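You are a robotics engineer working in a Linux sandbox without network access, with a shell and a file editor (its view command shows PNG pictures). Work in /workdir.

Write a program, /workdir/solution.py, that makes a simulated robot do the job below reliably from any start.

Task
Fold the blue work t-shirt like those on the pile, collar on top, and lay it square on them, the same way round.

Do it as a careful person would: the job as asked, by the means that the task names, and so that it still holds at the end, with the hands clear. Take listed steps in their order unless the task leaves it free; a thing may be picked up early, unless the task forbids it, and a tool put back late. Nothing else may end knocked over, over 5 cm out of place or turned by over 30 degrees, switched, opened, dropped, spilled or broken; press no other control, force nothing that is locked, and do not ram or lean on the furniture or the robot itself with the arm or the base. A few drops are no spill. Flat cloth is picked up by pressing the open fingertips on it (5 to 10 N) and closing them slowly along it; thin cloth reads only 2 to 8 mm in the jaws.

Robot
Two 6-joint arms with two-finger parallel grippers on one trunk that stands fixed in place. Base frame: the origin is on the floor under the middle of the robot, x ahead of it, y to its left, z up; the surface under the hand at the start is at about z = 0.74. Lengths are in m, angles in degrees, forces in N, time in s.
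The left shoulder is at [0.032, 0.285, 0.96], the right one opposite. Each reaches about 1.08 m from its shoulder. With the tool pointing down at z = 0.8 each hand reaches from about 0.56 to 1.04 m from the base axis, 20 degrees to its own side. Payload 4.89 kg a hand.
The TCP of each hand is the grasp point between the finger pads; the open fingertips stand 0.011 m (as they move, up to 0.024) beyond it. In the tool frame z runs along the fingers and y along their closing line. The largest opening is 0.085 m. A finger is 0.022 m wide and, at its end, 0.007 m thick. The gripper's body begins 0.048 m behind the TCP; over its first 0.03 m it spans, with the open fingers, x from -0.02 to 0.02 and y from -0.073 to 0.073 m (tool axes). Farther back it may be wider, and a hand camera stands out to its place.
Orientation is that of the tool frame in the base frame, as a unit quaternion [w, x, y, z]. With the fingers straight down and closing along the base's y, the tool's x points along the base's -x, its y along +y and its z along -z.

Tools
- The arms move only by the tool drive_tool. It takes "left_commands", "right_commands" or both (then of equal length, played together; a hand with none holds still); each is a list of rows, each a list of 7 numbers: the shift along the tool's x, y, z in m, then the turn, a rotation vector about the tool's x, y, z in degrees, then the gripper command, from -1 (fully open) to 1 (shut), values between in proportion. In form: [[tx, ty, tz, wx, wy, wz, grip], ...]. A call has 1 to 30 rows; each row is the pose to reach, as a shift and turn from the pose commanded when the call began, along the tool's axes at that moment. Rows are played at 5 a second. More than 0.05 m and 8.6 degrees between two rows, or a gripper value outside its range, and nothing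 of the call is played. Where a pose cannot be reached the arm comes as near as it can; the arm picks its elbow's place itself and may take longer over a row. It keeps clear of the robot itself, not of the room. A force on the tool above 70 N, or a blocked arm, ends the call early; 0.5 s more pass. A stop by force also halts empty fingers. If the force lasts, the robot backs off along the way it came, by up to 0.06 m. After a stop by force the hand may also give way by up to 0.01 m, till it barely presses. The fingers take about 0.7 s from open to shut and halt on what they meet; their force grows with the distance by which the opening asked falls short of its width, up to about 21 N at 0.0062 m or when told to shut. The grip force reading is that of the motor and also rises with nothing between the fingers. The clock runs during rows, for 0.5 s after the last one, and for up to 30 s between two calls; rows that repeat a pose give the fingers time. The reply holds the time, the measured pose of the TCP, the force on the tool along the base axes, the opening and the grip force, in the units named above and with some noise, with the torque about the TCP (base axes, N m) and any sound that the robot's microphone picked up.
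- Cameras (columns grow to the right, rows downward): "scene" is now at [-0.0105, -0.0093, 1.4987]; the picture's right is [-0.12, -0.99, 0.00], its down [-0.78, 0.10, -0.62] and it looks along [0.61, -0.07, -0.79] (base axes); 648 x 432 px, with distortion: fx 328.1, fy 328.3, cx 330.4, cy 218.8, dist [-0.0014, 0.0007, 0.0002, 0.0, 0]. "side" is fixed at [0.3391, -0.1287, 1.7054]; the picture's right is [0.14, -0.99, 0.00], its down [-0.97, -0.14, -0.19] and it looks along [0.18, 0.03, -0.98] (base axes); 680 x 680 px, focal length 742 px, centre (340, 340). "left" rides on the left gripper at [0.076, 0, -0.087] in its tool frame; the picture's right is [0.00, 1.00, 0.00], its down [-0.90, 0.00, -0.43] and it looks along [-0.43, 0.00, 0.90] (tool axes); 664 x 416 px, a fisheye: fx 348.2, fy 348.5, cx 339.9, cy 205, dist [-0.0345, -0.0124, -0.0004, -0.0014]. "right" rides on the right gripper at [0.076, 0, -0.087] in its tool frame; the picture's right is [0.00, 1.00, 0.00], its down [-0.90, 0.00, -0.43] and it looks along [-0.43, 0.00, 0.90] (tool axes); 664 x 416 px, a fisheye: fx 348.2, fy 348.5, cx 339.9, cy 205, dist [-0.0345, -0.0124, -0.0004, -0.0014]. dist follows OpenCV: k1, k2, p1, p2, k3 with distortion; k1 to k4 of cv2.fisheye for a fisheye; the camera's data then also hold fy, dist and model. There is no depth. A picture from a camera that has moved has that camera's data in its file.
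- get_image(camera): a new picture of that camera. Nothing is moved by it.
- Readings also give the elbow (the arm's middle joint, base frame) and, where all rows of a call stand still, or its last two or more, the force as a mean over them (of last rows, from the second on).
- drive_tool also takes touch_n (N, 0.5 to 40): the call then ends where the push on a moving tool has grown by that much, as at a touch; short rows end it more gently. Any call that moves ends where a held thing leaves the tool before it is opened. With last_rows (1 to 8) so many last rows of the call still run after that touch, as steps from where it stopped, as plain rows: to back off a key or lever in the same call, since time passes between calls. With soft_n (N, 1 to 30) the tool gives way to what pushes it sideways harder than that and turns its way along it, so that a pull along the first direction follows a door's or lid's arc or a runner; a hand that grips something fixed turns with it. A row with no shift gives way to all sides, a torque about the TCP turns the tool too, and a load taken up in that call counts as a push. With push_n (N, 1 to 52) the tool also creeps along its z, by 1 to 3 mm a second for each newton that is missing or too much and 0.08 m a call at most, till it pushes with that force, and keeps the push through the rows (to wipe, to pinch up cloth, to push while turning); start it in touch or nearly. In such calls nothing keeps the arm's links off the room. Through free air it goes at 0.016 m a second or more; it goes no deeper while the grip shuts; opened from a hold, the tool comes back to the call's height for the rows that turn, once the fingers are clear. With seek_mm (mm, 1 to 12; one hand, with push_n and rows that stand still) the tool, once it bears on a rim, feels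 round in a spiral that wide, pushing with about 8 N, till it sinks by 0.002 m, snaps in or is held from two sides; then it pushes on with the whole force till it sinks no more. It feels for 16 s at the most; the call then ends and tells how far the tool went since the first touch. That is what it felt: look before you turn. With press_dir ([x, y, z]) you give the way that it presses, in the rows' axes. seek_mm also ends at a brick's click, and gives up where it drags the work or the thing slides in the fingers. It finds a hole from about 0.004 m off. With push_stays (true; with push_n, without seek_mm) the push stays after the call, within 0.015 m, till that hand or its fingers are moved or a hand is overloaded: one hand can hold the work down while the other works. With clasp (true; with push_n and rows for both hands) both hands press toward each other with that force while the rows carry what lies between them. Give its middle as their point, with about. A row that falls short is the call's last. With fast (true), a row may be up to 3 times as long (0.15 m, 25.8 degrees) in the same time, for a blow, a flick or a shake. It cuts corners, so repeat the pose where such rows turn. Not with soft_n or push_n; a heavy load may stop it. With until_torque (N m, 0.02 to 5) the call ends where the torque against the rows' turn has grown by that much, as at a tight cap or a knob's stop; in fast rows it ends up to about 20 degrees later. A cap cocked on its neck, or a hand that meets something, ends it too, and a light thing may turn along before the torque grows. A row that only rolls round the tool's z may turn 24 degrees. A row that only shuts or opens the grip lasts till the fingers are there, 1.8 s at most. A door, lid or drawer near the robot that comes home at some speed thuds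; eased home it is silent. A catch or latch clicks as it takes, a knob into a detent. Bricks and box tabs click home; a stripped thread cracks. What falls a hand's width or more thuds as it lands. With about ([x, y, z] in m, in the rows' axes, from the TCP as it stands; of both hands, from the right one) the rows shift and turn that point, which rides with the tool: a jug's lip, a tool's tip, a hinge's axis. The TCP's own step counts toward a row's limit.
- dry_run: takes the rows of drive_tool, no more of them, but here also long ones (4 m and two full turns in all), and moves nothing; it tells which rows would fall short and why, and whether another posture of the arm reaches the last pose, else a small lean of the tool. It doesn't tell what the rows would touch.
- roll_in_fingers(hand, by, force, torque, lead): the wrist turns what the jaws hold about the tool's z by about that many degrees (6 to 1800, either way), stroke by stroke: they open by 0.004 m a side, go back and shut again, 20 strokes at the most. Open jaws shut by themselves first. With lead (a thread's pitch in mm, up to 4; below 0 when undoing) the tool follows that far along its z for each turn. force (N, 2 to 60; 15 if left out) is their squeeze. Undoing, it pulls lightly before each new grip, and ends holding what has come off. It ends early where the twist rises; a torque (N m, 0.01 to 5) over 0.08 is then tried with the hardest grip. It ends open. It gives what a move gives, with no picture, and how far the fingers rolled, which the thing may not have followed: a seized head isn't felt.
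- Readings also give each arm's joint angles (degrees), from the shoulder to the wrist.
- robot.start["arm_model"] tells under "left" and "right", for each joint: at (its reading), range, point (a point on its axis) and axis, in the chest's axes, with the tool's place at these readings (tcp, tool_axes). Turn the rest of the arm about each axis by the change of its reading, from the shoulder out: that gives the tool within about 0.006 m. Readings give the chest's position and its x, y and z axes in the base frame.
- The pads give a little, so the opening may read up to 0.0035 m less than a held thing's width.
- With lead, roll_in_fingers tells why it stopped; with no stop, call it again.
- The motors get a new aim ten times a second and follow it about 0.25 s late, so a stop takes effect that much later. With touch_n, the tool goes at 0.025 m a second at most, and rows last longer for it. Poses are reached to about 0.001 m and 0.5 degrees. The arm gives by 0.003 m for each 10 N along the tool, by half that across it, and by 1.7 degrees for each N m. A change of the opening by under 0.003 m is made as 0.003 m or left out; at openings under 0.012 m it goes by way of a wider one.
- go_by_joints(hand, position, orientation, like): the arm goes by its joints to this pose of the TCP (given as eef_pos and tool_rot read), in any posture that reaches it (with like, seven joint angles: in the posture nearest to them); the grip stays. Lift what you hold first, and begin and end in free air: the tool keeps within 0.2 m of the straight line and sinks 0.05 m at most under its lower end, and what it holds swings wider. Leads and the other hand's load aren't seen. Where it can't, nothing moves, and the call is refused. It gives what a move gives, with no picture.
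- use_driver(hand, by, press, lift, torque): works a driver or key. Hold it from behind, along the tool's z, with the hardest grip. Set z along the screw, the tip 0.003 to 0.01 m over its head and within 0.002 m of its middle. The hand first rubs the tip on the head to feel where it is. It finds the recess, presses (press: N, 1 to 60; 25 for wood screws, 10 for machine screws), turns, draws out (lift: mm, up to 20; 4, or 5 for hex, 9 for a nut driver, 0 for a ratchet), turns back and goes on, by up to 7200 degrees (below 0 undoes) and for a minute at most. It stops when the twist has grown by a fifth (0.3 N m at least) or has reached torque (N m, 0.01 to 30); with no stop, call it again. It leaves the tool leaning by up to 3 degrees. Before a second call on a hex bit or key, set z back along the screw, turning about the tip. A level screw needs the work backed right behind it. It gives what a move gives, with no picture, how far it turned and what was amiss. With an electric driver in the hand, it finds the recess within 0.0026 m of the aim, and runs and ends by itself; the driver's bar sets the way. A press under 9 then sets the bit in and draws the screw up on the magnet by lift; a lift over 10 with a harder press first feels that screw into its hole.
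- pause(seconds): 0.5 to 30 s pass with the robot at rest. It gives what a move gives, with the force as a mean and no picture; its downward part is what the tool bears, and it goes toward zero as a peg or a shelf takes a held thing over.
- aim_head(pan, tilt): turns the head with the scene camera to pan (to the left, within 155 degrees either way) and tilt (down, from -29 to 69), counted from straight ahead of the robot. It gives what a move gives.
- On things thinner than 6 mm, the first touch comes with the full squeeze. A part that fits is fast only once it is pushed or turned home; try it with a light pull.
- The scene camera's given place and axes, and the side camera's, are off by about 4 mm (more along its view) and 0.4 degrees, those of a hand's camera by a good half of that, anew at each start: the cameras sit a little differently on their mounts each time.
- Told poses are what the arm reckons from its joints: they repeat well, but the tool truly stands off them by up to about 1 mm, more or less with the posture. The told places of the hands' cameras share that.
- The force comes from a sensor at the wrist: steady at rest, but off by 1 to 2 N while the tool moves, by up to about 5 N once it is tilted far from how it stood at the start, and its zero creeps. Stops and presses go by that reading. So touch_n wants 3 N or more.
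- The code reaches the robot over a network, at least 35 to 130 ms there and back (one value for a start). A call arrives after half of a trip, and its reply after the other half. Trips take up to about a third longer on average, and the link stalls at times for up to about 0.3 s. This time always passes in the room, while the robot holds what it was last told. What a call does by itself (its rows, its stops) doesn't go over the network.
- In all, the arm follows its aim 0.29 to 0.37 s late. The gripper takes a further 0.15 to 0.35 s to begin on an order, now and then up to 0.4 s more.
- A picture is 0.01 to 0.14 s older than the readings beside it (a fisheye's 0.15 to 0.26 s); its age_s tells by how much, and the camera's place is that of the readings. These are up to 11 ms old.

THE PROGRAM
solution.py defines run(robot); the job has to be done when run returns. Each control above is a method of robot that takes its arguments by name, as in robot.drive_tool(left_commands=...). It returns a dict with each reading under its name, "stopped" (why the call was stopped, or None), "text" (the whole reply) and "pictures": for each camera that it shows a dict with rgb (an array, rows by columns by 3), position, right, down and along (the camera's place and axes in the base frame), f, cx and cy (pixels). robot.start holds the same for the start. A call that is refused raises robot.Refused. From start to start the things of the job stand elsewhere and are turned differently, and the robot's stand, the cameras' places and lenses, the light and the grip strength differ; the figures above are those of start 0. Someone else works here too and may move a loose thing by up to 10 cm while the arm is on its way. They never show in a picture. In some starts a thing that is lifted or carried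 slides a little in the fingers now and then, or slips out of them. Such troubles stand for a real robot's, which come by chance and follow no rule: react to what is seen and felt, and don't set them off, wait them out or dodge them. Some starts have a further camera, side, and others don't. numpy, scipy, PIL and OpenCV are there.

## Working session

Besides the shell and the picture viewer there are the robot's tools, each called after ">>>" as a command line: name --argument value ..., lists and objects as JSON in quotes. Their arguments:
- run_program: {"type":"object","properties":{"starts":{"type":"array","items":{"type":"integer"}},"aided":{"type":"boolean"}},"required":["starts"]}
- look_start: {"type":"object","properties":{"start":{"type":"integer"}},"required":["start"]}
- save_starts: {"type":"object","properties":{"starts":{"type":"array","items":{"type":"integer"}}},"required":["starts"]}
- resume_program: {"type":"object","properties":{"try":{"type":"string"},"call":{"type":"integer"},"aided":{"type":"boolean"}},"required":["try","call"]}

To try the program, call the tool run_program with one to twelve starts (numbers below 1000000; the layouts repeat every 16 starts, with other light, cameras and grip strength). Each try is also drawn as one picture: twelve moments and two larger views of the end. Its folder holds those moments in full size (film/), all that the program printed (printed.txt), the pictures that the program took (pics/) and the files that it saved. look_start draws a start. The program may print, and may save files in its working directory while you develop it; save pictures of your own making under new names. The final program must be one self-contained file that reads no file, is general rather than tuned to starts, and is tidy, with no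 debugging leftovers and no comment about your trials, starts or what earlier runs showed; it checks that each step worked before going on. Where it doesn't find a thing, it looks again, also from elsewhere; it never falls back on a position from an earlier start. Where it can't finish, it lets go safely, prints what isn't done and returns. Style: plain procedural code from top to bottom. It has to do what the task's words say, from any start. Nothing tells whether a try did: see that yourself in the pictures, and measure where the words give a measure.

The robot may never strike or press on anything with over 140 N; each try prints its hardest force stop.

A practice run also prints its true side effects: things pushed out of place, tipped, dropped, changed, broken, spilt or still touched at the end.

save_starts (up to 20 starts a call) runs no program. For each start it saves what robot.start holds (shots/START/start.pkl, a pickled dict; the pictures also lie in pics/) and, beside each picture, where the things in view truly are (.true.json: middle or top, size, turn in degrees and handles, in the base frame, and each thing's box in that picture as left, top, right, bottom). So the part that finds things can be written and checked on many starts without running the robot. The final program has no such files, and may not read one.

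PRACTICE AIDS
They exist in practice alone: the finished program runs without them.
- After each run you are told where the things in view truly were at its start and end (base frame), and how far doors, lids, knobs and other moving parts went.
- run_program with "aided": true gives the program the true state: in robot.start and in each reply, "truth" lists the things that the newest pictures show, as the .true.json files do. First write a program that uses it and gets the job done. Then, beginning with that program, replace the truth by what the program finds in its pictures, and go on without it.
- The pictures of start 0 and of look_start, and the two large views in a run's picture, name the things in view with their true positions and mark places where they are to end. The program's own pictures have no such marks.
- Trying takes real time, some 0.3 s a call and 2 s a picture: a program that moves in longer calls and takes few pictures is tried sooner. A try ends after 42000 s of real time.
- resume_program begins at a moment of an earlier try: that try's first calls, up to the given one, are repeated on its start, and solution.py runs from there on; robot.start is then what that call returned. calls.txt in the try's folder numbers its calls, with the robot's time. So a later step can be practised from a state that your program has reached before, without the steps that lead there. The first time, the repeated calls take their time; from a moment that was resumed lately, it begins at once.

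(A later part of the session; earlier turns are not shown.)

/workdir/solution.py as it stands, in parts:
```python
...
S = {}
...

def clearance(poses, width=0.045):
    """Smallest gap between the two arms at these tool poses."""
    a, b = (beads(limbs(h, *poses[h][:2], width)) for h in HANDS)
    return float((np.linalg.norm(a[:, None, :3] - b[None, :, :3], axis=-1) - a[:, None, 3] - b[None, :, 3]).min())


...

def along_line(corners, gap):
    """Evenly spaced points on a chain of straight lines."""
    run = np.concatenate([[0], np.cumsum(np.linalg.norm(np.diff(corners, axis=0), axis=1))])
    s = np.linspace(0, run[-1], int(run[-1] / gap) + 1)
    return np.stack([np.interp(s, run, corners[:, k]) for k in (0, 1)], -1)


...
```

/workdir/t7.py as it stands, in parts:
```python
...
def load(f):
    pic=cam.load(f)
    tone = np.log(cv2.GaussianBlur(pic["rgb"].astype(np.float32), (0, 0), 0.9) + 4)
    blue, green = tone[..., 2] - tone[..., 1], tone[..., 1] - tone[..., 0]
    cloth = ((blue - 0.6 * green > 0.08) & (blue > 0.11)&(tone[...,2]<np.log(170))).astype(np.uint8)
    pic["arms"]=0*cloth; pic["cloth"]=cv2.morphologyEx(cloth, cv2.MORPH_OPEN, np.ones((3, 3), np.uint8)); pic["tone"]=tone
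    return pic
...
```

```bash
cd /workdir && cat dev/fold.py
```

```text
# ---------------------------------------------------------------- folding the sides under

def look_at_ends(fit, across, hands=HANDS):
    """Pictures of the collar end by the right hand and of the hem end by the left one."""
    goals = {}
    for h in hands:
        xy = placed([across, 0.05 if h == "right" else LENGTH - 0.03], fit)
        goals[h] = (xy, grasp_pose(h, xy, fit[2], 30))
    if any(R is None for _, R in goals.values()) or hover(goals, 0.04, 0.17):
        raise Trouble("the shirt's ends are out of reach")
    return {h: picture(h) for h in hands}


def collar_near(pic, fit):
    """The middle of the shirt's top, from a hand's picture."""
    shirt, seen, _ = shirt_in(pic)
    collars = find_collars(shirt, seen) if shirt is not None else []
    note("close collars", [(round(float(s), 1), np.round(f, 3).tolist()) for s, f in collars], np.asarray(fit))  #dbg
    for score, found in collars:
        if score > 2.5 and np.linalg.norm(found[:2] - fit[:2]) < 0.13 and abs(wrap(found[2] - fit[2])) < 30:
            return found[:2]
    raise Trouble("the collar does not lie open")


def side_line(pic, fit, side, start, end):
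    """The shirt's outer edge on one side between two lengths down from its top."""
    toward = heading(fit[2])
    return edge_line(edge_scan(pic, placed(between([0.06 * side, start], [0.06 * side, end]), fit), side * leftward(toward), reach=0.26), toward)


def hem_line(pic, fit, half):
    toward = heading(fit[2])
    return edge_line(edge_scan(pic, placed(between([-half, LENGTH - 0.13], [half, LENGTH - 0.13], 20), fit), toward, reach=0.26), leftward(toward))


def tuck_under(ends, outward):
    """Pinch both ends of a fold line, lift it till the side hangs free and lay it back over that side."""
    line = unit(ends["left"] - ends["right"])
    goals = {h: (ends[h], grasp_pose(h, ends[h], bearing(line), 0)) for h in HANDS}
    if any(R is None for _, R in goals.values()):
        raise Trouble("a fold line is out of reach")
    if not pinch(goals, S["tuck_width"]):
        return False
    taut = (LENGTH - 0.05 - np.linalg.norm(ends["left"] - ends["right"])) / 2

    def held(h, out, up, stretch):
        p = touching(ends[h] + outward * out + line * OUT[h] * stretch, goals[h][1], 0.0, up)
        return p, (leaned(h, p, goals[h][1]) if up > 0.05 else goals[h][1])

    move({h: [held(h, -0.03, 0.04, taut), held(h, -0.23, 0.24, taut)] for h in HANDS}, rest=2)
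    both = all(holds(h) for h in HANDS)
    move({h: [held(h, -0.035, 0.04, taut), held(h, -0.012, 0.012, taut - 0.004), held(h, -0.01, 0.005, taut - 0.006)] for h in HANDS}, step=0.035)
    wipe = S["wipe"]
    play({h: [(touching(ends[h] + outward * out + line * OUT[h] * (taut - 0.006), R, w, up), R, w)
              for out, up, w in [(-0.01, 0.005, 0.03)] + [(-0.01 + wipe * s, 0.007, 0.03) for s in (0.5, 1)] * (wipe > 0) + [(-0.01 + wipe, 0.04, 0.03)]]
          for h, (_, R) in goals.items()})
    return both


def fold_sides(fit):
    """Tuck the far side under and then the near one; returns the fit of the strip."""
    half = FOLDED_WIDTH / 2
    pics = look_at_ends(fit, -0.03)
    top = collar_near(pics["right"], fit)
    fit = np.array([*top, fit[2]])
    hem = hem_line(pics["left"], fit, 0.16)
    corner = crossing(hem, side_line(pics["left"], fit, 1, LENGTH - 0.16, LENGTH - 0.05))
    fit[2] = bearing(corner - hem[1] * HALF_BODY - top)
    toward = heading(fit[2])
    note("flat", fit, "length", np.linalg.norm(corner - hem[1] * HALF_BODY - top), "skew", wrap(bearing(hem[1]) - fit[2] - 90), "corner", corner)  #dbg
    watch("flat", fit)  #dbg
    ends = {"right": placed([-half, top_edge(half) + 0.015], fit), "left": corner - hem[1] * (HALF_BODY + half) - toward * 0.014}
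    if not tuck_under(ends, -leftward(toward)):
        raise Trouble("the far side slipped")

    pics = look_at_ends(fit, 0.03)
    top = collar_near(pics["right"], fit)
    fit = np.array([*top, fit[2]])
    hem = hem_line(pics["left"], fit, 0.1)
    far_top = crossing(side_line(pics["right"], fit, -1, 0.07, 0.16), (placed([0, 0.045], fit), leftward(toward)))
    far_hem = crossing(side_line(pics["left"], fit, -1, LENGTH - 0.16, LENGTH - 0.05), hem)
    note("half", fit, "far top", (far_top - top) @ leftward(toward), "length", (far_hem - top) @ toward)  #dbg
    watch("half", fit)  #dbg
    ends = {"right": (far_top + leftward(toward) * FOLDED_WIDTH + placed([half, 0.045], fit)) / 2,
            "left": far_hem + hem[1] * FOLDED_WIDTH - toward * 0.014}
    if not tuck_under(ends, leftward(toward)):
        raise Trouble("the near side slipped")
    return fit


def watch(name, fit=None):  #dbg
    topview(name, head_picture(at(S["shirt"] if fit is None else placed([0, 0.3], fit), TABLE)), lines=[] if fit is None else [placed(both_halves(PATTERN), fit)])  #dbg
    if "side" in S["robot"].start["pictures"]: S["robot"].get_image(camera="side")  #dbg


# ---------------------------------------------------------------- the pile

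def measure_pile(guess):
    """The pile's middle and the bearing of its collar end, from the right hand's camera above it."""
    fit = np.array(guess, float)
    for attempt in range(3):
        move({"right": [spot("right", at(pose("right")[0], max(pose("right")[0][2], TABLE + 0.2)), fit[2]),
                        (*spot("right", at(placed([0, -0.07], fit), PILE_TOP + 0.38), fit[2]), 0.085)]}, step=0.08, rest=1)
        pic = picture("right")
        axis = heading(fit[2])
        try:
            sides = [edge_line(edge_scan(pic, placed(between([0.02 * s, -0.13], [0.02 * s, 0.08]), fit), s * leftward(axis), PILE_TOP - 0.01, 0.28), axis) for s in (1, -1)]
            near = edge_line(edge_scan(pic, placed(between([-0.1, -0.05], [0.1, -0.05]), fit), -axis, PILE_TOP - 0.01, 0.28), leftward(axis))
        except Trouble:
            continue
        axis = unit(sides[0][1] + sides[1][1] - leftward(near[1]))
        corners = [crossing(side, near) for side in sides]
        found = np.array([*(np.mean(corners, 0) + axis * FOLDED_LENGTH / 2), bearing(axis)])
        note("pile seen", found, np.linalg.norm(corners[0] - corners[1]), S.get("piletruth"))  #dbg
        if np.linalg.norm(found[:2] - fit[:2]) < 0.03:
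            return found
        fit = found
    raise Trouble("the pile cannot be made out")


def slide_pile(goal, tilt):
    """Push the pile sideways to the goal with both open fingertips against its foot."""
    start = S["pile"]
    side = -np.sign((goal[:2] - start[:2]) @ leftward(heading(start[2])))

    def finger(fit, gap, up):
        R = down(fit[2] - 90 * side, tilt)
        return touching(placed([side * (FOLDED_WIDTH / 2 + 0.011 + gap), 0], fit), R, 0.08, up), R, 0.08

    move({"right": [(at(pose("right")[0], TABLE + 0.2), pose("right")[1]), finger(start, 0.04, 0.16), finger(start, 0.04, 0.05)]}, step=0.07)
    move({"right": [finger(start, 0.04, 0.006), finger(start, 0.005, 0.006)] + [finger(start + (goal - start) * s, 0, 0.006) for s in (0.25, 0.5, 0.75, 1)]}, step=0.02)
    move({"right": [finger(goal, 0.04, 0.008), finger(goal, 0.05, 0.16)]})
    S["pile"] = measure_pile(goal)


def drape_ways(pile, grips):
    """Both hands' waypoints that lay the hem on the pile, turn at its near edge and lay the front over it."""
    ways = {}
    for h, (across, down_from_top) in grips.items():
        top, hem, near = FOLDED_LENGTH - down_from_top, LENGTH - FOLDED_LENGTH, -FOLDED_LENGTH / 2
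        path = [(near + hem + 0.025, top + hem + 0.025), (near + hem / 2, top + hem / 2), (near - S["turn_at"], top - 0.005), (near + top / 2, top / 2),
                (near + top - 0.04, 0.05), (near + top, 0.016)]
        ways[h] = []
        for along, up in path:
            p = at(placed([across, along], pile), PILE_TOP + up + 0.022)
            R = leaned(h, p, down(pile[2]), 100 if up > 0.1 else 40, PILE_TOP + 0.01)
            if R is None:
                return None
            ways[h].append((p, R))
    return ways


def pile_in_reach(pile):
    """The nearest place to the left at which both hands can drape the shirt on the pile."""
    for shift in np.arange(0, 0.7, 0.02):
        turn = np.clip(5 - pile[2], 0, 120 * shift)
        goal = pile + [0, shift + 0.02 * (shift > 0), turn]
        if drape_ways(goal, {h: (OUT[h] * 0.11, 0.045) for h in HANDS}):
            return goal
    raise Trouble("the pile is out of reach")


def pick_up_strip(fit):
    """Pinch both shoulders through the folded sides; returns each grip as (across, down from the top)."""
    pic = look_at_ends(fit, 0.0, ["right"])["right"]
    fit = np.array([*collar_near(pic, fit), fit[2]])
    toward = heading(fit[2])
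    width, inset, length, turn = S["final"]
    goals, grips = {}, {}
    for h, side in (("left", -1), ("right", 1)):
        edge = crossing(side_line(pic, fit, side, 0.07, 0.16), (placed([0, length], fit), leftward(toward)))
        xy = edge - side * leftward(toward) * inset
        goals[h] = (xy, grasp_pose(h, xy, fit[2] + 180 + turn * OUT[h], 10, either_way=False))
        grips[h] = (-(xy - fit[:2]) @ leftward(toward), length)
    note("strip", fit, grips)  #dbg
    if any(R is None for _, R in goals.values()):
        raise Trouble("a shoulder is out of reach")
    hover({"right": goals["right"]}, width, 0.08)
    hover({"left": goals["left"]}, width, 0.08)
    if not pinch(goals, width):
        raise Trouble("a shoulder was missed")
    middle = (grips["left"][0] + grips["right"][0]) / 2
    return {h: (a - middle, d) for h, (a, d) in grips.items()}, fit


def lay_on_pile(grips, fit):
    ways = drape_ways(S["pile"], grips)
    if ways is None:
        raise Trouble("the pile is out of reach")
    start = np.mean([pose(h)[0] for h in HANDS], 0)
    end = np.mean([ways[h][0][0] for h in HANDS], 0) + [0, 0, 0.03]
    above = at((start[:2] + heading(fit[2]) * 0.25) * [0, 1] + [min(start[0], 0.62), 0], end[2])
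    first = wrap(fit[2] + 180)
    stops = [(start + (above - start) * s, first + (S["pile"][2] - first) * t) for s, t in ((0.1, 0), (0.4, 0.1), (0.7, 0.45), (1, 0.8))]
    stops += [((above + end) / 2, S["pile"][2]), (end, S["pile"][2])]
    move({h: [spot(h, p + at(leftward(heading(yaw)), 0) * grips[h][0], yaw + S["final"][3] * OUT[h] * (k < 2)) for k, (p, yaw) in enumerate(stops)] for h in HANDS}, rest=5)
    head_picture(end - UP * 0.35)  #dbg
    if not all(holds(h) for h in HANDS):
        raise Trouble("a shoulder slipped")
    move({h: ways[h][:3] for h in HANDS}, step=0.035)
    head_picture(at(S["pile"], 0.85)); S["robot"].get_image(camera="side") if "side" in S["robot"].start["pictures"] else 0  #dbg
    move({h: ways[h][3:] for h in HANDS}, step=0.035)
    head_picture(at(S["pile"], 0.85)); S["robot"].get_image(camera="side") if "side" in S["robot"].start["pictures"] else 0  #dbg
    set_jaws(HANDS, 0.04)
    move({h: [(pose(h)[0] + UP * 0.1, pose(h)[1])] for h in HANDS})
    withdraw(["left"])


def run(robot):
    begin(robot)
    seed = int(robot.start["pictures"]["scene"]["f"] * 1000)
    k = VARIANT[which(robot)]
    S.update(shake=k % 2, rounds=5, tuck_width=(0.04, 0.03)[k // 2 % 2], wipe=(0, 0.03)[k // 4 % 2], turn_at=0.0,
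             final=[(0.04, 0.016, 0.047, 0), (0.06, 0.026, 0.055, 0), (0.05, 0.035, 0.055, 0)][k % 3])
    note("variant", k, {a: S[a] for a in ("shake", "tuck_width", "wipe", "final")})
    try:
        S["shirt"] = survey()
        goal = pile_in_reach(S["pile"])
        S["clear_from"] = placed([FOLDED_WIDTH / 2, 0], goal)[1] + FOLDED_LENGTH / 2 * abs(heading(goal[2])[1])
        note("pile goal", goal, S["clear_from"])
        fit = fold_sides(spread_out(True))
        withdraw(["left"])
        home = S["pile"] = measure_pile(S["pile"])
        watch("strip", fit)
        goal = pile_in_reach(home)
        if goal[1] > home[1]:
            slide_pile(goal, 0)
        lay_on_pile(*pick_up_strip(fit))
        S["pile"] = measure_pile(S["pile"])
        if goal[1] > home[1]:
            slide_pile(home, 25)
        withdraw(HANDS)
        S["shirt"] = home
        watch("end")
    except Trouble as trouble:
        note("TROUBLE", trouble)
        print(trouble)
        withdraw(HANDS)
        watch("trouble")


def which(robot):
    c = robot.start["truth"][0]["centre"]
    L = [(0.54,-0.075),(0.53,0.131),(0.553,0.116),(0.806,0.199),(0.699,0.151),(0.486,0.077),(0.563,0.177),(0.563,-0.425),(0.531,0.072),(0.567,-0.054),(0.629,0.141),(0.591,0.018),(0.705,0.064),(0.548,-0.001),(0.704,-0.127),(0.524,0.122)]
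    return int(np.argmin([np.hypot(c[0]-a, c[1]-b) for a, b in L]))

VARIANT = {0: 0, 1: 1, 2: 2, 3: 3, 5: 4, 6: 5, 7: 6, 8: 7, 9: 8, 11: 9, 13: 10, 14: 11, 4: 0, 10: 1, 12: 2, 15: 3}
```

View /workdir/start0/pics/000_side.png

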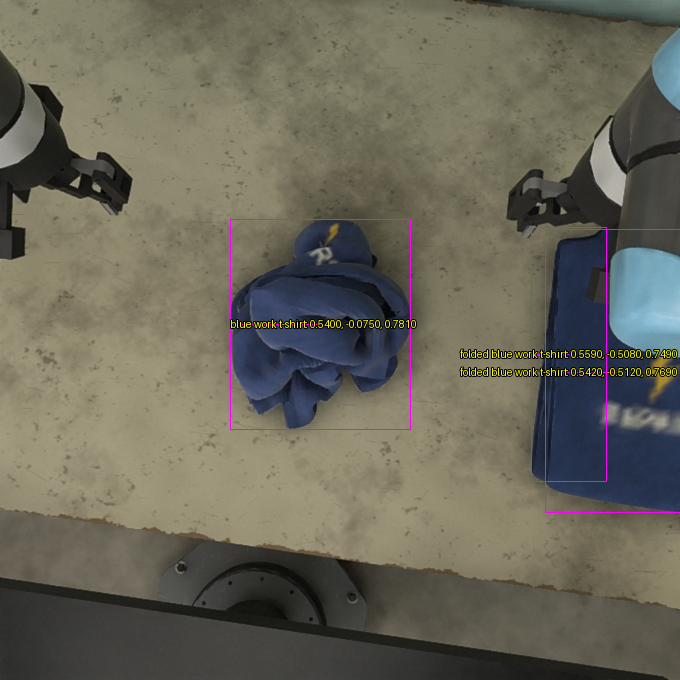

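```bash
cd /workdir && cat t4.py cam.py mont.py && ls runs && cat shots/0/pics/*side.true.json | head -80
```

```text
import pickle
exec(open('solution.py').read())
class R: pass
for k in range(16):
    r=R(); r.start=pickle.load(open(f'shots/{k}/start.pkl','rb'))
    begin(r)
    t=time.time()
    pic=picture('scene',r.start)
    c=lookup(pic,level(GRID,TABLE+0.02))
    b=blobs(c[0],0.004/CELL**2)
    heap=max([GRID[x].mean(0) for x in b],key=lambda p:p[1])
    bench_edges(pic,heap)
    print(k,heap.round(2),{a:round(float(v),3) for a,v in S['bench'].items()},np.round(posture('left',*pose('left'))['elbow']-r.start['left_elbow'],3),round(posture('left',*pose('left'))['roll']),round(time.time()-t,2))
t=time.time(); print(grasp_pose('right',np.array([0.45,0.5]),0),time.time()-t)
t=time.time(); print(spot('right',[0.55,0.4,1.58]),time.time()-t)
import numpy as np, cv2, json, pickle
def project(p, P):
    P=np.asarray(P,float)
    d=P-np.asarray(p['position'])
    x=d@np.asarray(p['right']); y=d@np.asarray(p['down']); z=d@np.asarray(p['along'])
    fy=p.get('fy',p['f']); k=p.get('dist')
    if p.get('model')=='fisheye':
        r=np.hypot(x,y)+1e-12; th=np.arctan2(r,z)
        td=th*(1+k[0]*th**2+k[1]*th**4+k[2]*th**6+k[3]*th**8)
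        u=x/r*td; v=y/r*td; ok=th<1.15
    else:
        ok=z>0.02; z=np.maximum(z,0.02)
        u=x/z; v=y/z
        if k is not None:
            r2=u*u+v*v; ok=ok&(r2<4)
            s=1+k[0]*r2+k[1]*r2**2+k[4]*r2**3
            u,v=u*s+2*k[2]*u*v+k[3]*(r2+2*u*u), v*s+k[2]*(r2+2*v*v)+2*k[3]*u*v
    return u*p['f']+p['cx'], v*fy+p['cy'], ok
def ortho(p, z=0.74, x0=0.1,x1=1.3,y0=-1.2,y1=1.1,res=0.002):
    xs=np.arange(x1,x0,-res); ys=np.arange(y1,y0,-res)
    X,Y=np.meshgrid(xs,ys,indexing='ij')
    u,v,ok=project(p,np.stack([X,Y,X*0+z],-1))
    u[~ok]=-10
    im=cv2.remap(p['rgb'],u.astype('f4'),v.astype('f4'),cv2.INTER_LINEAR)
    return im
def grid(im,x1=1.3,y1=1.1,res=0.002,step=0.1):
    im=im.copy()
    for x in np.arange(0,1.5,step):
        r=int(round((x1-x)/res))
        if 0<=r<im.shape[0]:
            im[r,::4]=(255,255,0); cv2.putText(im,f'{x:.1f}',(0,r),0,0.4,(255,0,0),1)
    for y in np.arange(-1.5,1.5,step):
        c=int(round((y1-y)/res))
        if 0<=c<im.shape[1]:
            im[::4,c]=(255,255,0); cv2.putText(im,f'{y:.1f}',(c,10),0,0.4,(255,0,0),1)
    return im
def load(path):
    p=json.load(open(path[:-4]+'.json')); p['rgb']=cv2.imread(path)[:,:,::-1].copy()
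    for k in ('position','right','down','along'): p[k]=np.array(p[k])
    return p
import sys,glob,cv2,numpy as np,os
def mont(files,out,cols=3,w=640):
    ims=[]
    for f in files:
        im=cv2.imread(f); s=w/im.shape[1]; im=cv2.resize(im,None,fx=s,fy=s,interpolation=cv2.INTER_AREA if s<1 else cv2.INTER_CUBIC)
        cv2.putText(im,os.path.basename(f)[:-4],(5,18),0,0.6,(0,0,255),2); ims.append(im)
    rows=[]
    for a in range(0,len(ims),cols):
        r=ims[a:a+cols]; h=max(i.shape[0] for i in r)
        row=np.zeros((h,w*cols,3),'u1')
        for k,i in enumerate(r): row[:i.shape[0],k*w:k*w+i.shape[1]]=i[:,:w]
        rows.append(row)
    cv2.imwrite(out,np.vstack(rows))
if __name__=='__main__':
    cols=int(sys.argv[1]); w=int(sys.argv[2]); mont(sys.argv[3:],'v/m0.png',cols,w)
002_start0
003_start0
004_start0
004_start13
004_start5
004_start9
005_start0
005_start11
005_start13
005_start5
005_start8
006_start12
007_start0
007_start11
007_start13
007_start15
007_start2
007_start5
007_start8
007_start9
008_start0
008_start1
008_start10
008_start14
008_start3
008_start4
008_start7
008_start8
009_start0
009_start14
009_start2
009_start9
010_start0
010_start14
010_start2
010_start9
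{"time_s": 0.0, "things": [{"name": "blue work t-shirt", "centre": [0.54, -0.075, 0.781], "corners": [[0.396, -0.055, 0.752], [0.544, -0.189, 0.769], [0.68, -0.055, 0.742], [0.54, 0.045, 0.751]], "top_z": 0.881, "own_corners": [[0.399, -0.052, 0.742], [0.538, -0.056, 0.741], [0.467, -0.164, 0.743], [0.46, -0.007, 0.741]], "lies_open": 0.13, "neck": [0.68, -0.062, 0.749], "box": [230, 219, 410, 429]}, {"name": "folded blue work t-shirt", "centre": [0.542, -0.512, 0.769], "size": [0.286, 0.372, 0.02], "yaw": -89.0, "tilt": 0, "foot_top_z": [0.76, 0.779], "box": [545, 229, 680, 512]}, {"name": "folded blue work t-shirt", "centre": [0.559, -0.508, 0.749], "size": [0.286, 0.372, 0.02], "yaw": -92.0, "tilt": 0, "foot_top_z": [0.736, 0.762], "box": [531, 227, 606, 481]}]}
```

```bash
cd /workdir && python3 - <<'E'
import pickle
s=pickle.load(open('shots/0/start.pkl','rb'))
for k,v in s.items():
    if k=='pictures':
        for c,p in v.items(): print(c,{a:(b if a!='rgb' else b.shape) for a,b in p.items()})
    elif k not in('text','arm_model'): print(k,v)
E
cat runs/010_start0/log.txt | head -40; ls runs/010_start0 runs/010_start0/pics
```

```text
stopped None
time_s 0.0
left_eef_pos [0.5751, 0.1762, 1.0137]
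left_tool_rot [0.0, -0.001, 1.0, 0.0]
left_wrist_force [0.0, 0.0, 0.0]
left_ft_torque [0.0, 0.0, 0.0]
left_grip_width 0.0852
left_finger_force 0.1
left_joint angles [11.7, 11.1, 0.0, 97.0, 108.0, 90.0, 11.8]
left_elbow [0.1381, 0.3968, 1.3768]
right_eef_pos [0.599, -0.3158, 1.0418]
right_tool_rot [0.0, -0.001, 1.0, 0.0]
right_wrist_force [0.0, 0.0, 0.0]
right_ft_torque [0.0, 0.0, 0.0]
right_grip_width 0.0852
right_finger_force 0.0
right_joint angles [-3.2, 7.1, 0.0, 97.4, 104.5, 90.0, -3.3]
right_elbow [0.1129, -0.416, 1.3822]
chest position [0.0, -0.0, 0.96]
chest axes [[1.0, 0.0004, 0.0], [-0.0004, 1.0, 0.0], [0.0, 0.0, 1.0]]
head pan, tilt [-7.0, 51.8]
scene {'position': array([-0.0105, -0.0093,  1.4987]), 'right': array([-0.1211, -0.9926,  0.    ]), 'down': array([-0.7803,  0.0952, -0.6181]), 'along': array([ 0.6135, -0.0749, -0.7861]), 'f': 328.1, 'cx': 330.4, 'cy': 218.8, 'fy': 328.3, 'dist': array([-0.0014,  0.0007,  0.0002,  0.    ,  0.    ]), 'model': 'radial', 'age_s': 0.037, 'rgb': (432, 648, 3)}
right {'position': array([ 0.5229, -0.3162,  1.1296]), 'right': array([-0.0017,  1.    , -0.0014]), 'down': array([0.903 , 0.0022, 0.4296]), 'along': array([ 4.296e-01, -5.000e-04, -9.030e-01]), 'f': 348.2, 'cx': 339.9, 'cy': 205.0, 'fy': 348.5, 'dist': array([-0.0345, -0.0124, -0.0004, -0.0014]), 'model': 'fisheye', 'age_s': 0.215, 'rgb': (416, 664, 3)}
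left {'position': array([0.4994, 0.1767, 1.1013]), 'right': array([-0.0022,  1.    , -0.0015]), 'down': array([0.9032, 0.0027, 0.4292]), 'along': array([ 4.292e-01, -5.000e-04, -9.032e-01]), 'f': 348.2, 'cx': 339.9, 'cy': 205.0, 'fy': 348.5, 'dist': array([-0.0345, -0.0124, -0.0004, -0.0014]), 'model': 'fisheye', 'age_s': 0.208, 'rgb': (416, 664, 3)}
side {'position': array([ 0.3391, -0.1287,  1.7054]), 'right': array([ 0.1407, -0.9901,  0.    ]), 'down': array([-0.9728, -0.1382, -0.1858]), 'along': array([ 0.1839,  0.0261, -0.9826]), 'f': 742.3, 'cx': 340.0, 'cy': 340.0, 'age_s': 0.047, 'rgb': (680, 680, 3)}
   truth scene [[0.399, -0.052, 0.742], [0.538, -0.056, 0.741], [0.467, -0.164, 0.743], [0.46, -0.007, 0.741]] [0.68, -0.062, 0.749] 0.13 0.881
   truth left [[0.399, -0.052, 0.742], [0.538, -0.056, 0.741], [0.467, -0.164, 0.743], [0.46, -0.007, 0.741]] [0.68, -0.062, 0.749] 0.13 0.881
   truth right [[0.399, -0.052, 0.742], [0.538, -0.056, 0.741], [0.467, -0.164, 0.743], [0.46, -0.007, 0.741]] [0.68, -0.062, 0.749] 0.13 0.881
t=3.0 n=11 real=2 | l [0.421 0.62  1.049] F[0.2, 0.3, 0.1] w=0.0453 | r [ 0.5 -0.3  1.2] F[0.5, 0.2, -0.6] w=0.0453
   truth scene [[0.399, -0.052, 0.742], [0.538, -0.056, 0.741], [0.467, -0.164, 0.743], [0.46, -0.007, 0.741]] [0.68, -0.062, 0.749] 0.13 0.881
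   truth scene [[0.399, -0.052, 0.742], [0.538, -0.056, 0.741], [0.467, -0.164, 0.743], [0.46, -0.007, 0.741]] [0.68, -0.062, 0.749] 0.13 0.881
   truth right [[0.399, -0.052, 0.742], [0.538, -0.056, 0.741], [0.467, -0.164, 0.743], [0.46, -0.007, 0.741]] [0.68, -0.062, 0.749] 0.13 0.881
survey [([0.539, -0.517], np.float64(0.093)), ([0.534, -0.067], np.float64(0.033))] [0.938, 0.696]
pile [0.545, -0.516] [-1.0, 0.0] 0.339 0.291 bench {'front': 0.262, 'back': 1.051, 'left': 0.736, 'right': -0.98}
t=9.3 n=7 real=1 | l [0.421 0.62  1.049] F[0.1, 0.1, 0.1] w=0.0453 | r [ 0.545 -0.517  1.   ] F[0.1, -0.4, 0.0] w=0.0453
PILE [([0.542, -0.512, 0.769], -89.0), ([0.559, -0.508, 0.749], -92.0)]
t=13.4 n=16 real=3 | l [0.421 0.62  1.049] F[0.1, 0.0, 0.1] w=0.0453 | r [ 0.546 -0.517  0.79 ] F[0.3, -0.1, 3.0] w=0.0807
t=15.2 n=5 real=4 | l [0.421 0.62  1.049] F[0.1, -0.2, 0.1] w=0.0453 | r [ 0.545 -0.438  0.789] F[0.2, -3.9, 3.8] w=0.0813
PILE [([0.541, -0.455, 0.768], -95.0), ([0.557, -0.459, 0.749], -97.0)]
t=17.0 n=4 real=3 | l [0.421 0.62  1.049] F[0.3, -0.4, 0.4] w=0.0453 | r [ 0.546 -0.514  0.789] F[-0.1, 4.9, 6.5] w=0.0813
t=18.8 n=5 real=2 | l [0.421 0.62  1.049] F[0.7, 0.1, 0.1] w=0.0453 | r [ 0.545 -0.518  1.   ] F[-0.1, -0.3, -0.2] w=0.0804
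PILE [([0.541, -0.524, 0.769], -91.0), ([0.558, -0.523, 0.749], -94.0)]
runs/010_start0:
calls.txt
film
film.png
log.txt
pics
printed.txt
solution.py

runs/010_start0/pics:
000_left.json
000_left.png
000_right.json
000_right.png
000_scene.json
000_scene.png
000_side.json
000_side.png
003_scene.json
003_scene.png
005_scene.json
005_scene.png
006_right.json
006_right.png
008_right.json
008_right.png
012_right.json
012_right.png
016_right.json
016_right.png
```

```bash
cd /workdir && cat > mock.py <<'E'
"""Kinematic stand-in for the robot: catches coding and sign errors only."""
import pickle, sys, os, copy, numpy as np, cv2
from scipy.spatial.transform import Rotation
G={}
exec(open('/workdir/solution.py').read(),G)
T=0.74
class Refused(Exception): pass
def inpoly(poly,xy):
    res=0.001; lo=poly.min(0)-0.01; n=((poly.max(0)+0.01-lo)/res).astype(int)+1
    m=np.zeros((n[1],n[0]),'u1'); cv2.fillPoly(m,[np.round((poly-lo)/res*16).astype(np.int32)],1,shift=4)
    ij=np.round((np.nan_to_num(xy,nan=99)-lo)/res).clip(-1,1e6).astype(int); ok=(ij>=0).all(-1)&(ij<n).all(-1)
    out=np.zeros(xy.shape[:-1],bool); out[ok]=m[ij[ok][:,1],ij[ok][:,0]]>0
    return out
class Mock:
    Refused=Refused
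    def __init__(s,k):
        s.start=pickle.load(open(f'/workdir/shots/{k}/start.pkl','rb'))
        import json,glob
        th=[t for f in sorted(glob.glob(f'/workdir/shots/{k}/pics/*.true.json')) for t in json.load(open(f))['things']]
        s.start['truth']=[t for t in th if t['name'].startswith('blue')][:1]
        piles=[t for t in th if t['name'].startswith('folded')]
        t=max(piles,key=lambda t:t['centre'][2]); s.pile=np.array([*t['centre'][:2],t['yaw']+90])
        s.heap=np.array(s.start['truth'][0]['centre'][:2])
        s.t=0; s.P={}; s.w={h:0.085 for h in ('left','right')}
        for h in s.w:
            w,x,y,z=s.start[h+'_tool_rot']; s.P[h]=(np.array(s.start[h+'_eef_pos']),Rotation.from_quat([x,y,z,w]).as_matrix())
        s.cams=copy.deepcopy(s.start['pictures']); s.gaze=s.start['head pan, tilt']
        a=np.linspace(0,2*np.pi,40,endpoint=False); r=0.11+0.03*np.abs(np.sin(2.5*a))**3
        s.polys=[s.heap+np.stack([r*np.cos(a),r*np.sin(a)],-1)]; s.prints=[]
        s.hook=None; s.calls=0; s.minclear=9
    def reply(s,pics={}):
        r={'stopped':None,'time_s':s.t,'text':'','pictures':pics,'truth':s.start['truth']}
        for h,(p,R) in s.P.items():
            x,y,z,w=Rotation.from_matrix(R).as_quat()
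            r.update({h+'_eef_pos':p.copy(),h+'_tool_rot':[w,x,y,z],h+'_grip_width':max(s.w[h],0.003),h+'_wrist_force':[0,0,0]})
        return r
    def drive_tool(s,left_commands=None,right_commands=None,fast=False,touch_n=None,**k):
        cm={h:c for h,c in (('left',left_commands),('right',right_commands)) if c}
        assert len({len(c) for c in cm.values()})==1
        n=len(next(iter(cm.values()))); assert 1<=n<=30
        P0=dict(s.P); lim=3 if fast else 1
        for i in range(n):
            for h,c in cm.items():
                p0,R0=P0[h]; p=p0+R0@np.array(c[i][:3]); R=R0@Rotation.from_rotvec(c[i][3:6],degrees=True).as_matrix()
                d=np.linalg.norm(p-s.P[h][0]); a=np.degrees(Rotation.from_matrix(s.P[h][1].T@R).magnitude())
                roll=abs(Rotation.from_matrix(s.P[h][1].T@R).as_rotvec(degrees=True)[2])
                if d>0.05*lim or a>8.6*lim: raise Refused(f'row {i} {h} {d:.3f} {a:.1f}')
                s.P[h]=(p,R); s.w[h]=(1-c[i][6])/2*0.085
                po=G['posture'](h,p,R)
                if po['span']>0.815 or po['span']<0.17 or abs(po['roll'])>178: print('   !! reach',h,p.round(3),round(po['span'],3),round(po['roll']),s.where())
            cl=G['clearance'](s.P,max(s.w.values()))
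            if cl<0.0: print('   !! clearance',round(cl,3),s.P['left'][0].round(3),s.P['right'][0].round(3),s.where())
            s.t+=0.2
            if s.hook: s.hook(s)
            if touch_n and np.linalg.norm(s.P['left'][0]-s.P['right'][0])>s.span+0.024: break
        s.t+=0.6; s.calls+=1
        return s.reply()
    def where(s):
        import inspect
        return '>'.join(f.function for f in inspect.stack()[::-1] if f.filename=='<string>')
    def aim_head(s,pan,tilt):
        s.gaze=(pan,tilt); s.t+=0.8; return s.reply()
    def pause(s,seconds): s.t+=seconds; return s.reply()
    def get_image(s,camera):
        c=dict(s.cams[camera])
        if camera=='scene':
            pan,tilt=np.radians(s.gaze); al=np.array([np.cos(pan)*np.cos(tilt),np.sin(pan)*np.cos(tilt),-np.sin(tilt)]); ri=np.array([np.sin(pan),-np.cos(pan),0])
            c.update(along=al,right=ri,down=np.cross(al,ri))
        elif camera in s.P:
            p,R=s.P[camera]; c.update(position=p+R@[0.076,0,-0.087],right=R@[0,1,0],down=R@[-0.903,0,-0.43],along=R@[-0.43,0,0.903])
        H,W=c['rgb'].shape[:2]; d=G['rays'](c,*np.meshgrid(np.arange(W,dtype=float),np.arange(H,dtype=float))); o=c['position']
        def hit(z):
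            t=(z-o[2])/d[...,2]; t[t<0]=np.nan; return (o+t[...,None]*d)[...,:2]
        im=np.zeros((H,W,3),'u1'); im[:]=(90,90,85); xy=hit(T+0.003); b=s.bench
        im[(xy[...,0]>b['front'])&(xy[...,0]<b['back'])&(xy[...,1]<b['left'])&(xy[...,1]>b.get('right',-1.3))]=(150,145,115)
        blue=(40,52,90)
        high=[h for h in s.P if s.w[h]<0.01 and s.P[h][0][2]>1.3]
        if not high:
            for p in s.polys: im[inpoly(p,xy)]=blue
            for p,col in s.prints: im[inpoly(p,xy)]=col
        for z in (0.745,0.76,0.772):
            xy=hit(z); pl=G['placed']; im[inpoly(pl([(-.143,-.186),(.143,-.186),(.143,.16),(.075,.186),(0,.165),(-.075,.186),(-.143,.16)],s.pile),xy)]=blue
        im[inpoly(pl([(-.06,-.06),(.06,-.06),(.06,-.03),(-.06,-.03)],s.pile),xy)]=(190,190,190)
        im[inpoly(pl([(-.01,-.02),(.01,-.02),(.01,.03),(-.01,.03)],s.pile),xy)]=(200,160,40)
        if high:
            ps=np.array([s.P[h][0] for h in high]); x=ps[:,0].mean(); t=(x-o[0])/d[...,0]; q=(o+t[...,None]*d)[...,1:]
            y0,y1,z=ps[:,1].min()-0.04,ps[:,1].max()+0.04,ps[:,2].mean()
            im[inpoly(np.array([(y0,z),(y1,z),(y1,z-s.depth),(y0,z-s.depth)]),q)]=blue
            ym=(y0+y1)/2
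            im[inpoly(np.array([(ym-.03,z-.2),(ym+.03,z-.2),(ym+.03,z-.26),(ym-.03,z-.26)]),q)]=(190,190,190)
        c['rgb']=im; s.t+=0.2
        return s.reply({camera:c})
def shirt(fit,keep=(-9,9),face=True):
    P=G['both_halves'](G['PATTERN']); P=G['along_line'](P,0.002); P[:,0]=P[:,0].clip(*keep)
    return [G['placed'](P,fit)],[(G['placed']([(-.06,.21),(.06,.21),(.06,.24),(-.06,.24)],fit),(190,190,190))]*face
def wrapf(name,before=None,after=None):
    f=G[name]
    def g(*a,**k):
        if before: before(*a)
        r=f(*a,**k)
        if after: after(r,*a)
        return r
    G[name]=g
    return f
def trial(k):
    os.makedirs(f'/tmp/mock{k}',exist_ok=True); os.chdir(f'/tmp/mock{k}'); os.system('rm -f *')
    m=Mock(k); S=G['S']; G['begin'](m)
    G['bench_edges'](G['picture']('scene',m.start),m.heap); m.bench={'left':0.8,**S['bench']}
    m.depth=0.7; m.span=0.7; st={'lay':0,'tuck':0}; old={}
    def trail(r,hands):
        if len(hands)==1:
            p=m.P[hands[0]][0]; s=G['OUT'][hands[0]]
            m.polys=[np.array([(p[0],p[1]-s*0.12),(p[0]+.05,p[1]),(p[0]+.05,p[1]+s*.2),(p[0]-.05,p[1]+s*.2),(p[0]-.05,p[1])])]; m.prints=[]
    def laid(r,depth,ff):
        L,R=m.P['left'][0][:2],m.P['right'][0][:2]; tw=G['unit'](L-R); lw=G['leftward'](tw)
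        if st['lay']==0:   # a diagonal hold: left on the hem corner, right on the sleeve
            fit=np.array([0,0,G['bearing'](tw)+(-40)]); fit[:2]=L-G['placed']([0.21,0.63],fit); fit=np.array([0,0,G['bearing'](tw)-10]); fit[:2]=L-G['placed']([-0.21,0.63],fit)
        else:
            fit=np.array([*(R+0.2*lw-0.07*tw),G['bearing'](tw)])
        m.fit=fit; m.polys,m.prints=shirt(fit); st['lay']+=1; m.span=0.57; m.depth=0.56
        print('  laid',L.round(3),R.round(3),ff,'t',round(m.t))
    def tucked(r,ends,out):
        st['tuck']+=1; m.polys,m.prints=shirt(m.fit,(-.143,9) if st['tuck']==1 else (-.143,.143))
        tw=G['heading'](m.fit[2]); print('  tuck',{h:np.round([(e-m.fit[:2])@G['leftward'](tw),(e-m.fit[:2])@tw],3).tolist() for h,e in ends.items()},'t',round(m.t))
    def slid(goal,tilt): print('  slide',S['pile'].round(3),goal.round(3)); m.pile=goal.copy()
    def draped(grips,fit): print('  drape',grips,S['pile'].round(3),m.pile.round(3),'t',round(m.t)); m.polys=[]; m.prints=[]
    for n,b,a in (('hanging',None,trail),('lay_out',None,laid),('tuck_under',None,tucked),('slide_pile',slid,None),('lay_on_pile',draped,None)):
        if n in G: old[n]=wrapf(n,b,a)
    print('== layout',k,m.pile,m.bench)
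    try: G['run'](m)
    finally: G.update(old)
    print('  end t',round(m.t),'calls',m.calls)
if __name__=='__main__':
    for k in sys.argv[1:]: trial(int(k))
E
time python3 mock.py 0 2>&1 | tail -40; cat /tmp/mock0/log.txt | grep -v truth | cut -c1-220 | tail -70
```

```text
== layout 0 [ 0.542 -0.512  1.   ] {'left': np.float64(0.7360000000000002), 'front': np.float64(0.262), 'back': np.float64(1.0510000000000002)}
  laid [0.951 0.513] [ 0.951 -0.229] False t 38
  laid [0.94  0.395] [ 0.94  -0.229] True t 58
  tuck {'right': [-0.144, 0.049], 'left': [-0.144, 0.628]} t 74
  tuck {'right': [0.142, 0.048], 'left': [0.143, 0.627]} t 86
  slide [ 0.541 -0.512  1.117] [ 0.541 -0.472  3.517]
the collar does not lie open
  end t 108 calls 47
   pic 11 scene
t=23.6 n=10 real=0 | l [0.55  0.081 0.882] F[0, 0, 0] w=0.04499999999999999 | r [ 0.55  -0.219  1.22 ] F[0, 0, 0] w=0.003
   pic 12 left
target left [0.55, 0.081] [0.0, -1.0] 0.045 -> [0.55, 0.078] [0.012, -1.0]
t=25.4 n=5 real=0 | l [0.55  0.078 0.762] F[0, 0, 0] w=0.04 | r [ 0.55  -0.219  1.22 ] F[0, 0, 0] w=0.003
t=26.4 n=2 real=0 | l [0.55  0.078 0.764] F[0, 0, 0] w=0.003 | r [ 0.55  -0.219  1.22 ] F[0, 0, 0] w=0.003
t=29.6 n=13 real=0 | l [0.55  0.391 1.42 ] F[0, 0, 0] w=0.003 | r [ 0.55  -0.229  1.42 ] F[0, 0, 0] w=0.003
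t=30.8 n=6 real=0 | l [0.55  0.446 1.42 ] F[0, 0, 0] w=0.003 | r [ 0.55  -0.284  1.42 ] F[0, 0, 0] w=0.003
t=31.6 n=3 real=0 | l [0.55  0.464 1.42 ] F[0, 0, 0] w=0.003 | r [ 0.55  -0.303  1.42 ] F[0, 0, 0] w=0.003
t=32.4 n=1 real=0 | l [0.55  0.452 1.42 ] F[0, 0, 0] w=0.003 | r [ 0.55  -0.291  1.42 ] F[0, 0, 0] w=0.003
   pic 13 scene
hanging 0.728 252 0.743
t=37.8 n=19 real=0 | l [0.951 0.513 0.907] F[0, 0, 0] w=0.003 | r [ 0.951 -0.229  0.907] F[0, 0, 0] w=0.003
   pic 14 scene
collars [9.5] offers [('side', ['right']), ('shoulders', ['left', 'right']), ('shoulders', ['left', 'right']), ('any', ['right']), ('any', ['left'])] chosen side ['right']
t=39.8 n=2 real=0 | l [0.951 0.513 0.79 ] F[0, 0, 0] w=0.003 | r [ 0.951 -0.229  0.79 ] F[0, 0, 0] w=0.003
t=40.6 n=1 real=0 | l [0.951 0.513 0.79 ] F[0, 0, 0] w=0.003 | r [ 0.951 -0.229  0.79 ] F[0, 0, 0] w=0.04499999999999999
t=43.4 n=11 real=0 | l [0.951 0.513 0.79 ] F[0, 0, 0] w=0.003 | r [ 0.842 -0.049  0.882] F[0, 0, 0] w=0.04499999999999999
   pic 15 right
target right [0.842, -0.049] [-0.326, 0.945] 0 -> [0.839, -0.038] [-0.326, 0.945]
t=45.2 n=5 real=0 | l [0.951 0.513 0.79 ] F[0, 0, 0] w=0.003 | r [ 0.839 -0.038  0.762] F[0, 0, 0] w=0.04
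t=46.2 n=2 real=0 | l [0.951 0.513 0.79 ] F[0, 0, 0] w=0.003 | r [ 0.839 -0.038  0.764] F[0, 0, 0] w=0.003
t=50.2 n=17 real=0 | l [0.55  0.347 1.42 ] F[0, 0, 0] w=0.003 | r [ 0.55  -0.186  1.42 ] F[0, 0, 0] w=0.003
t=51.2 n=8 real=0 | l [0.55  0.386 1.42 ] F[0, 0, 0] w=0.003 | r [ 0.55  -0.224  1.42 ] F[0, 0, 0] w=0.003
t=52.0 n=6 real=0 | l [0.55  0.405 1.42 ] F[0, 0, 0] w=0.003 | r [ 0.55  -0.244  1.42 ] F[0, 0, 0] w=0.003
t=52.8 n=1 real=0 | l [0.55  0.393 1.42 ] F[0, 0, 0] w=0.003 | r [ 0.55  -0.232  1.42 ] F[0, 0, 0] w=0.003
   pic 16 scene
hanging 0.56 254 0.624
t=58.2 n=19 real=0 | l [0.94  0.395 0.775] F[0, 0, 0] w=0.003 | r [ 0.94  -0.229  0.775] F[0, 0, 0] w=0.003
t=59.0 n=1 real=0 | l [0.94  0.395 0.77 ] F[0, 0, 0] w=0.003 | r [ 0.94  -0.229  0.77 ] F[0, 0, 0] w=0.003
t=59.8 n=1 real=0 | l [0.94  0.395 0.77 ] F[0, 0, 0] w=0.04499999999999999 | r [ 0.94  -0.229  0.77 ] F[0, 0, 0] w=0.04499999999999999
t=62.4 n=10 real=0 | l [0.77  0.311 0.933] F[0, 0, 0] w=0.04 | r [ 0.77  -0.249  0.933] F[0, 0, 0] w=0.04
   pic 17 left
   pic 18 right
close collars [(11.9, [0.742, -0.296, 89.943])] [0.74, -0.299, 90.0]
flat [0.742, -0.296, 90.09] length 0.638 skew -0.09 corner [0.521, 0.342]
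   pic 19 scene
t=66.0 n=7 real=0 | l [0.884 0.328 0.762] F[0, 0, 0] w=0.04 | r [ 0.884 -0.25   0.762] F[0, 0, 0] w=0.04
t=67.0 n=2 real=0 | l [0.884 0.328 0.764] F[0, 0, 0] w=0.003 | r [ 0.884 -0.25   0.764] F[0, 0, 0] w=0.003
t=69.8 n=11 real=0 | l [0.654 0.333 1.004] F[0, 0, 0] w=0.003 | r [ 0.655 -0.257  1.004] F[0, 0, 0] w=0.003
t=72.6 n=11 real=0 | l [0.874 0.328 0.769] F[0, 0, 0] w=0.003 | r [ 0.874 -0.25   0.769] F[0, 0, 0] w=0.003
t=73.6 n=2 real=0 | l [0.874 0.328 0.804] F[0, 0, 0] w=0.03 | r [ 0.874 -0.25   0.804] F[0, 0, 0] w=0.03
t=75.2 n=5 real=0 | l [0.711 0.314 0.933] F[0, 0, 0] w=0.04 | r [ 0.711 -0.246  0.933] F[0, 0, 0] w=0.04
   pic 20 left
   pic 21 right
close collars [(11.9, [0.742, -0.296, 89.977])] [0.742, -0.296, 90.09]
half [0.742, -0.296, 90.09] far top -0.142 length 0.638
   pic 22 scene
t=78.0 n=7 real=0 | l [0.597 0.328 0.762] F[0, 0, 0] w=0.04 | r [ 0.598 -0.251  0.762] F[0, 0, 0] w=0.04
t=79.0 n=2 real=0 | l [0.597 0.328 0.764] F[0, 0, 0] w=0.003 | r [ 0.598 -0.251  0.764] F[0, 0, 0] w=0.003
t=81.8 n=11 real=0 | l [0.827 0.334 1.004] F[0, 0, 0] w=0.003 | r [ 0.828 -0.256  1.004] F[0, 0, 0] w=0.003
t=84.6 n=11 real=0 | l [0.607 0.327 0.769] F[0, 0, 0] w=0.003 | r [ 0.608 -0.251  0.769] F[0, 0, 0] w=0.003
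t=85.6 n=2 real=0 | l [0.607 0.327 0.804] F[0, 0, 0] w=0.03 | r [ 0.608 -0.251  0.804] F[0, 0, 0] w=0.03
t=88.0 n=9 real=0 | l [0.42 0.62 1.05] F[0, 0, 0] w=0.04499999999999999 | r [ 0.608 -0.251  0.804] F[0, 0, 0] w=0.03
t=91.2 n=13 real=0 | l [0.42 0.62 1.05] F[0, 0, 0] w=0.04499999999999999 | r [ 0.465 -0.516  1.16 ] F[0, 0, 0] w=0.085
   pic 23 right
pile seen [0.541, -0.512, 1.117] 0.289 []
   pic 24 scene
t=95.2 n=14 real=0 | l [0.42 0.62 1.05] F[0, 0, 0] w=0.04499999999999999 | r [ 0.545 -0.706  0.803] F[0, 0, 0] w=0.08
t=97.6 n=9 real=0 | l [0.42 0.62 1.05] F[0, 0, 0] w=0.04499999999999999 | r [ 0.55  -0.625  0.759] F[0, 0, 0] w=0.08
t=99.2 n=5 real=0 | l [0.42 0.62 1.05] F[0, 0, 0] w=0.04499999999999999 | r [ 0.553 -0.675  0.913] F[0, 0, 0] w=0.08
t=102.2 n=12 real=0 | l [0.42 0.62 1.05] F[0, 0, 0] w=0.04499999999999999 | r [ 0.471 -0.476  1.16 ] F[0, 0, 0] w=0.085
   pic 25 right
pile seen [0.54, -0.472, 3.517] 0.29 []
t=104.8 n=9 real=0 | l [0.42 0.62 1.05] F[0, 0, 0] w=0.04499999999999999 | r [ 0.742 -0.246  0.933] F[0, 0, 0] w=0.04
   pic 26 right
close collars [] [0.742, -0.296, 90.09]
TROUBLE the collar does not lie open
t=107.2 n=8 real=0 | l [0.42 0.62 1.05] F[0, 0, 0] w=0.04499999999999999 | r [ 0.42 -0.4   1.05] F[0, 0, 0] w=0.04499999999999999
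   pic 27 scene
real	0m6.045s
user	0m5.640s
sys	0m0.489s
```

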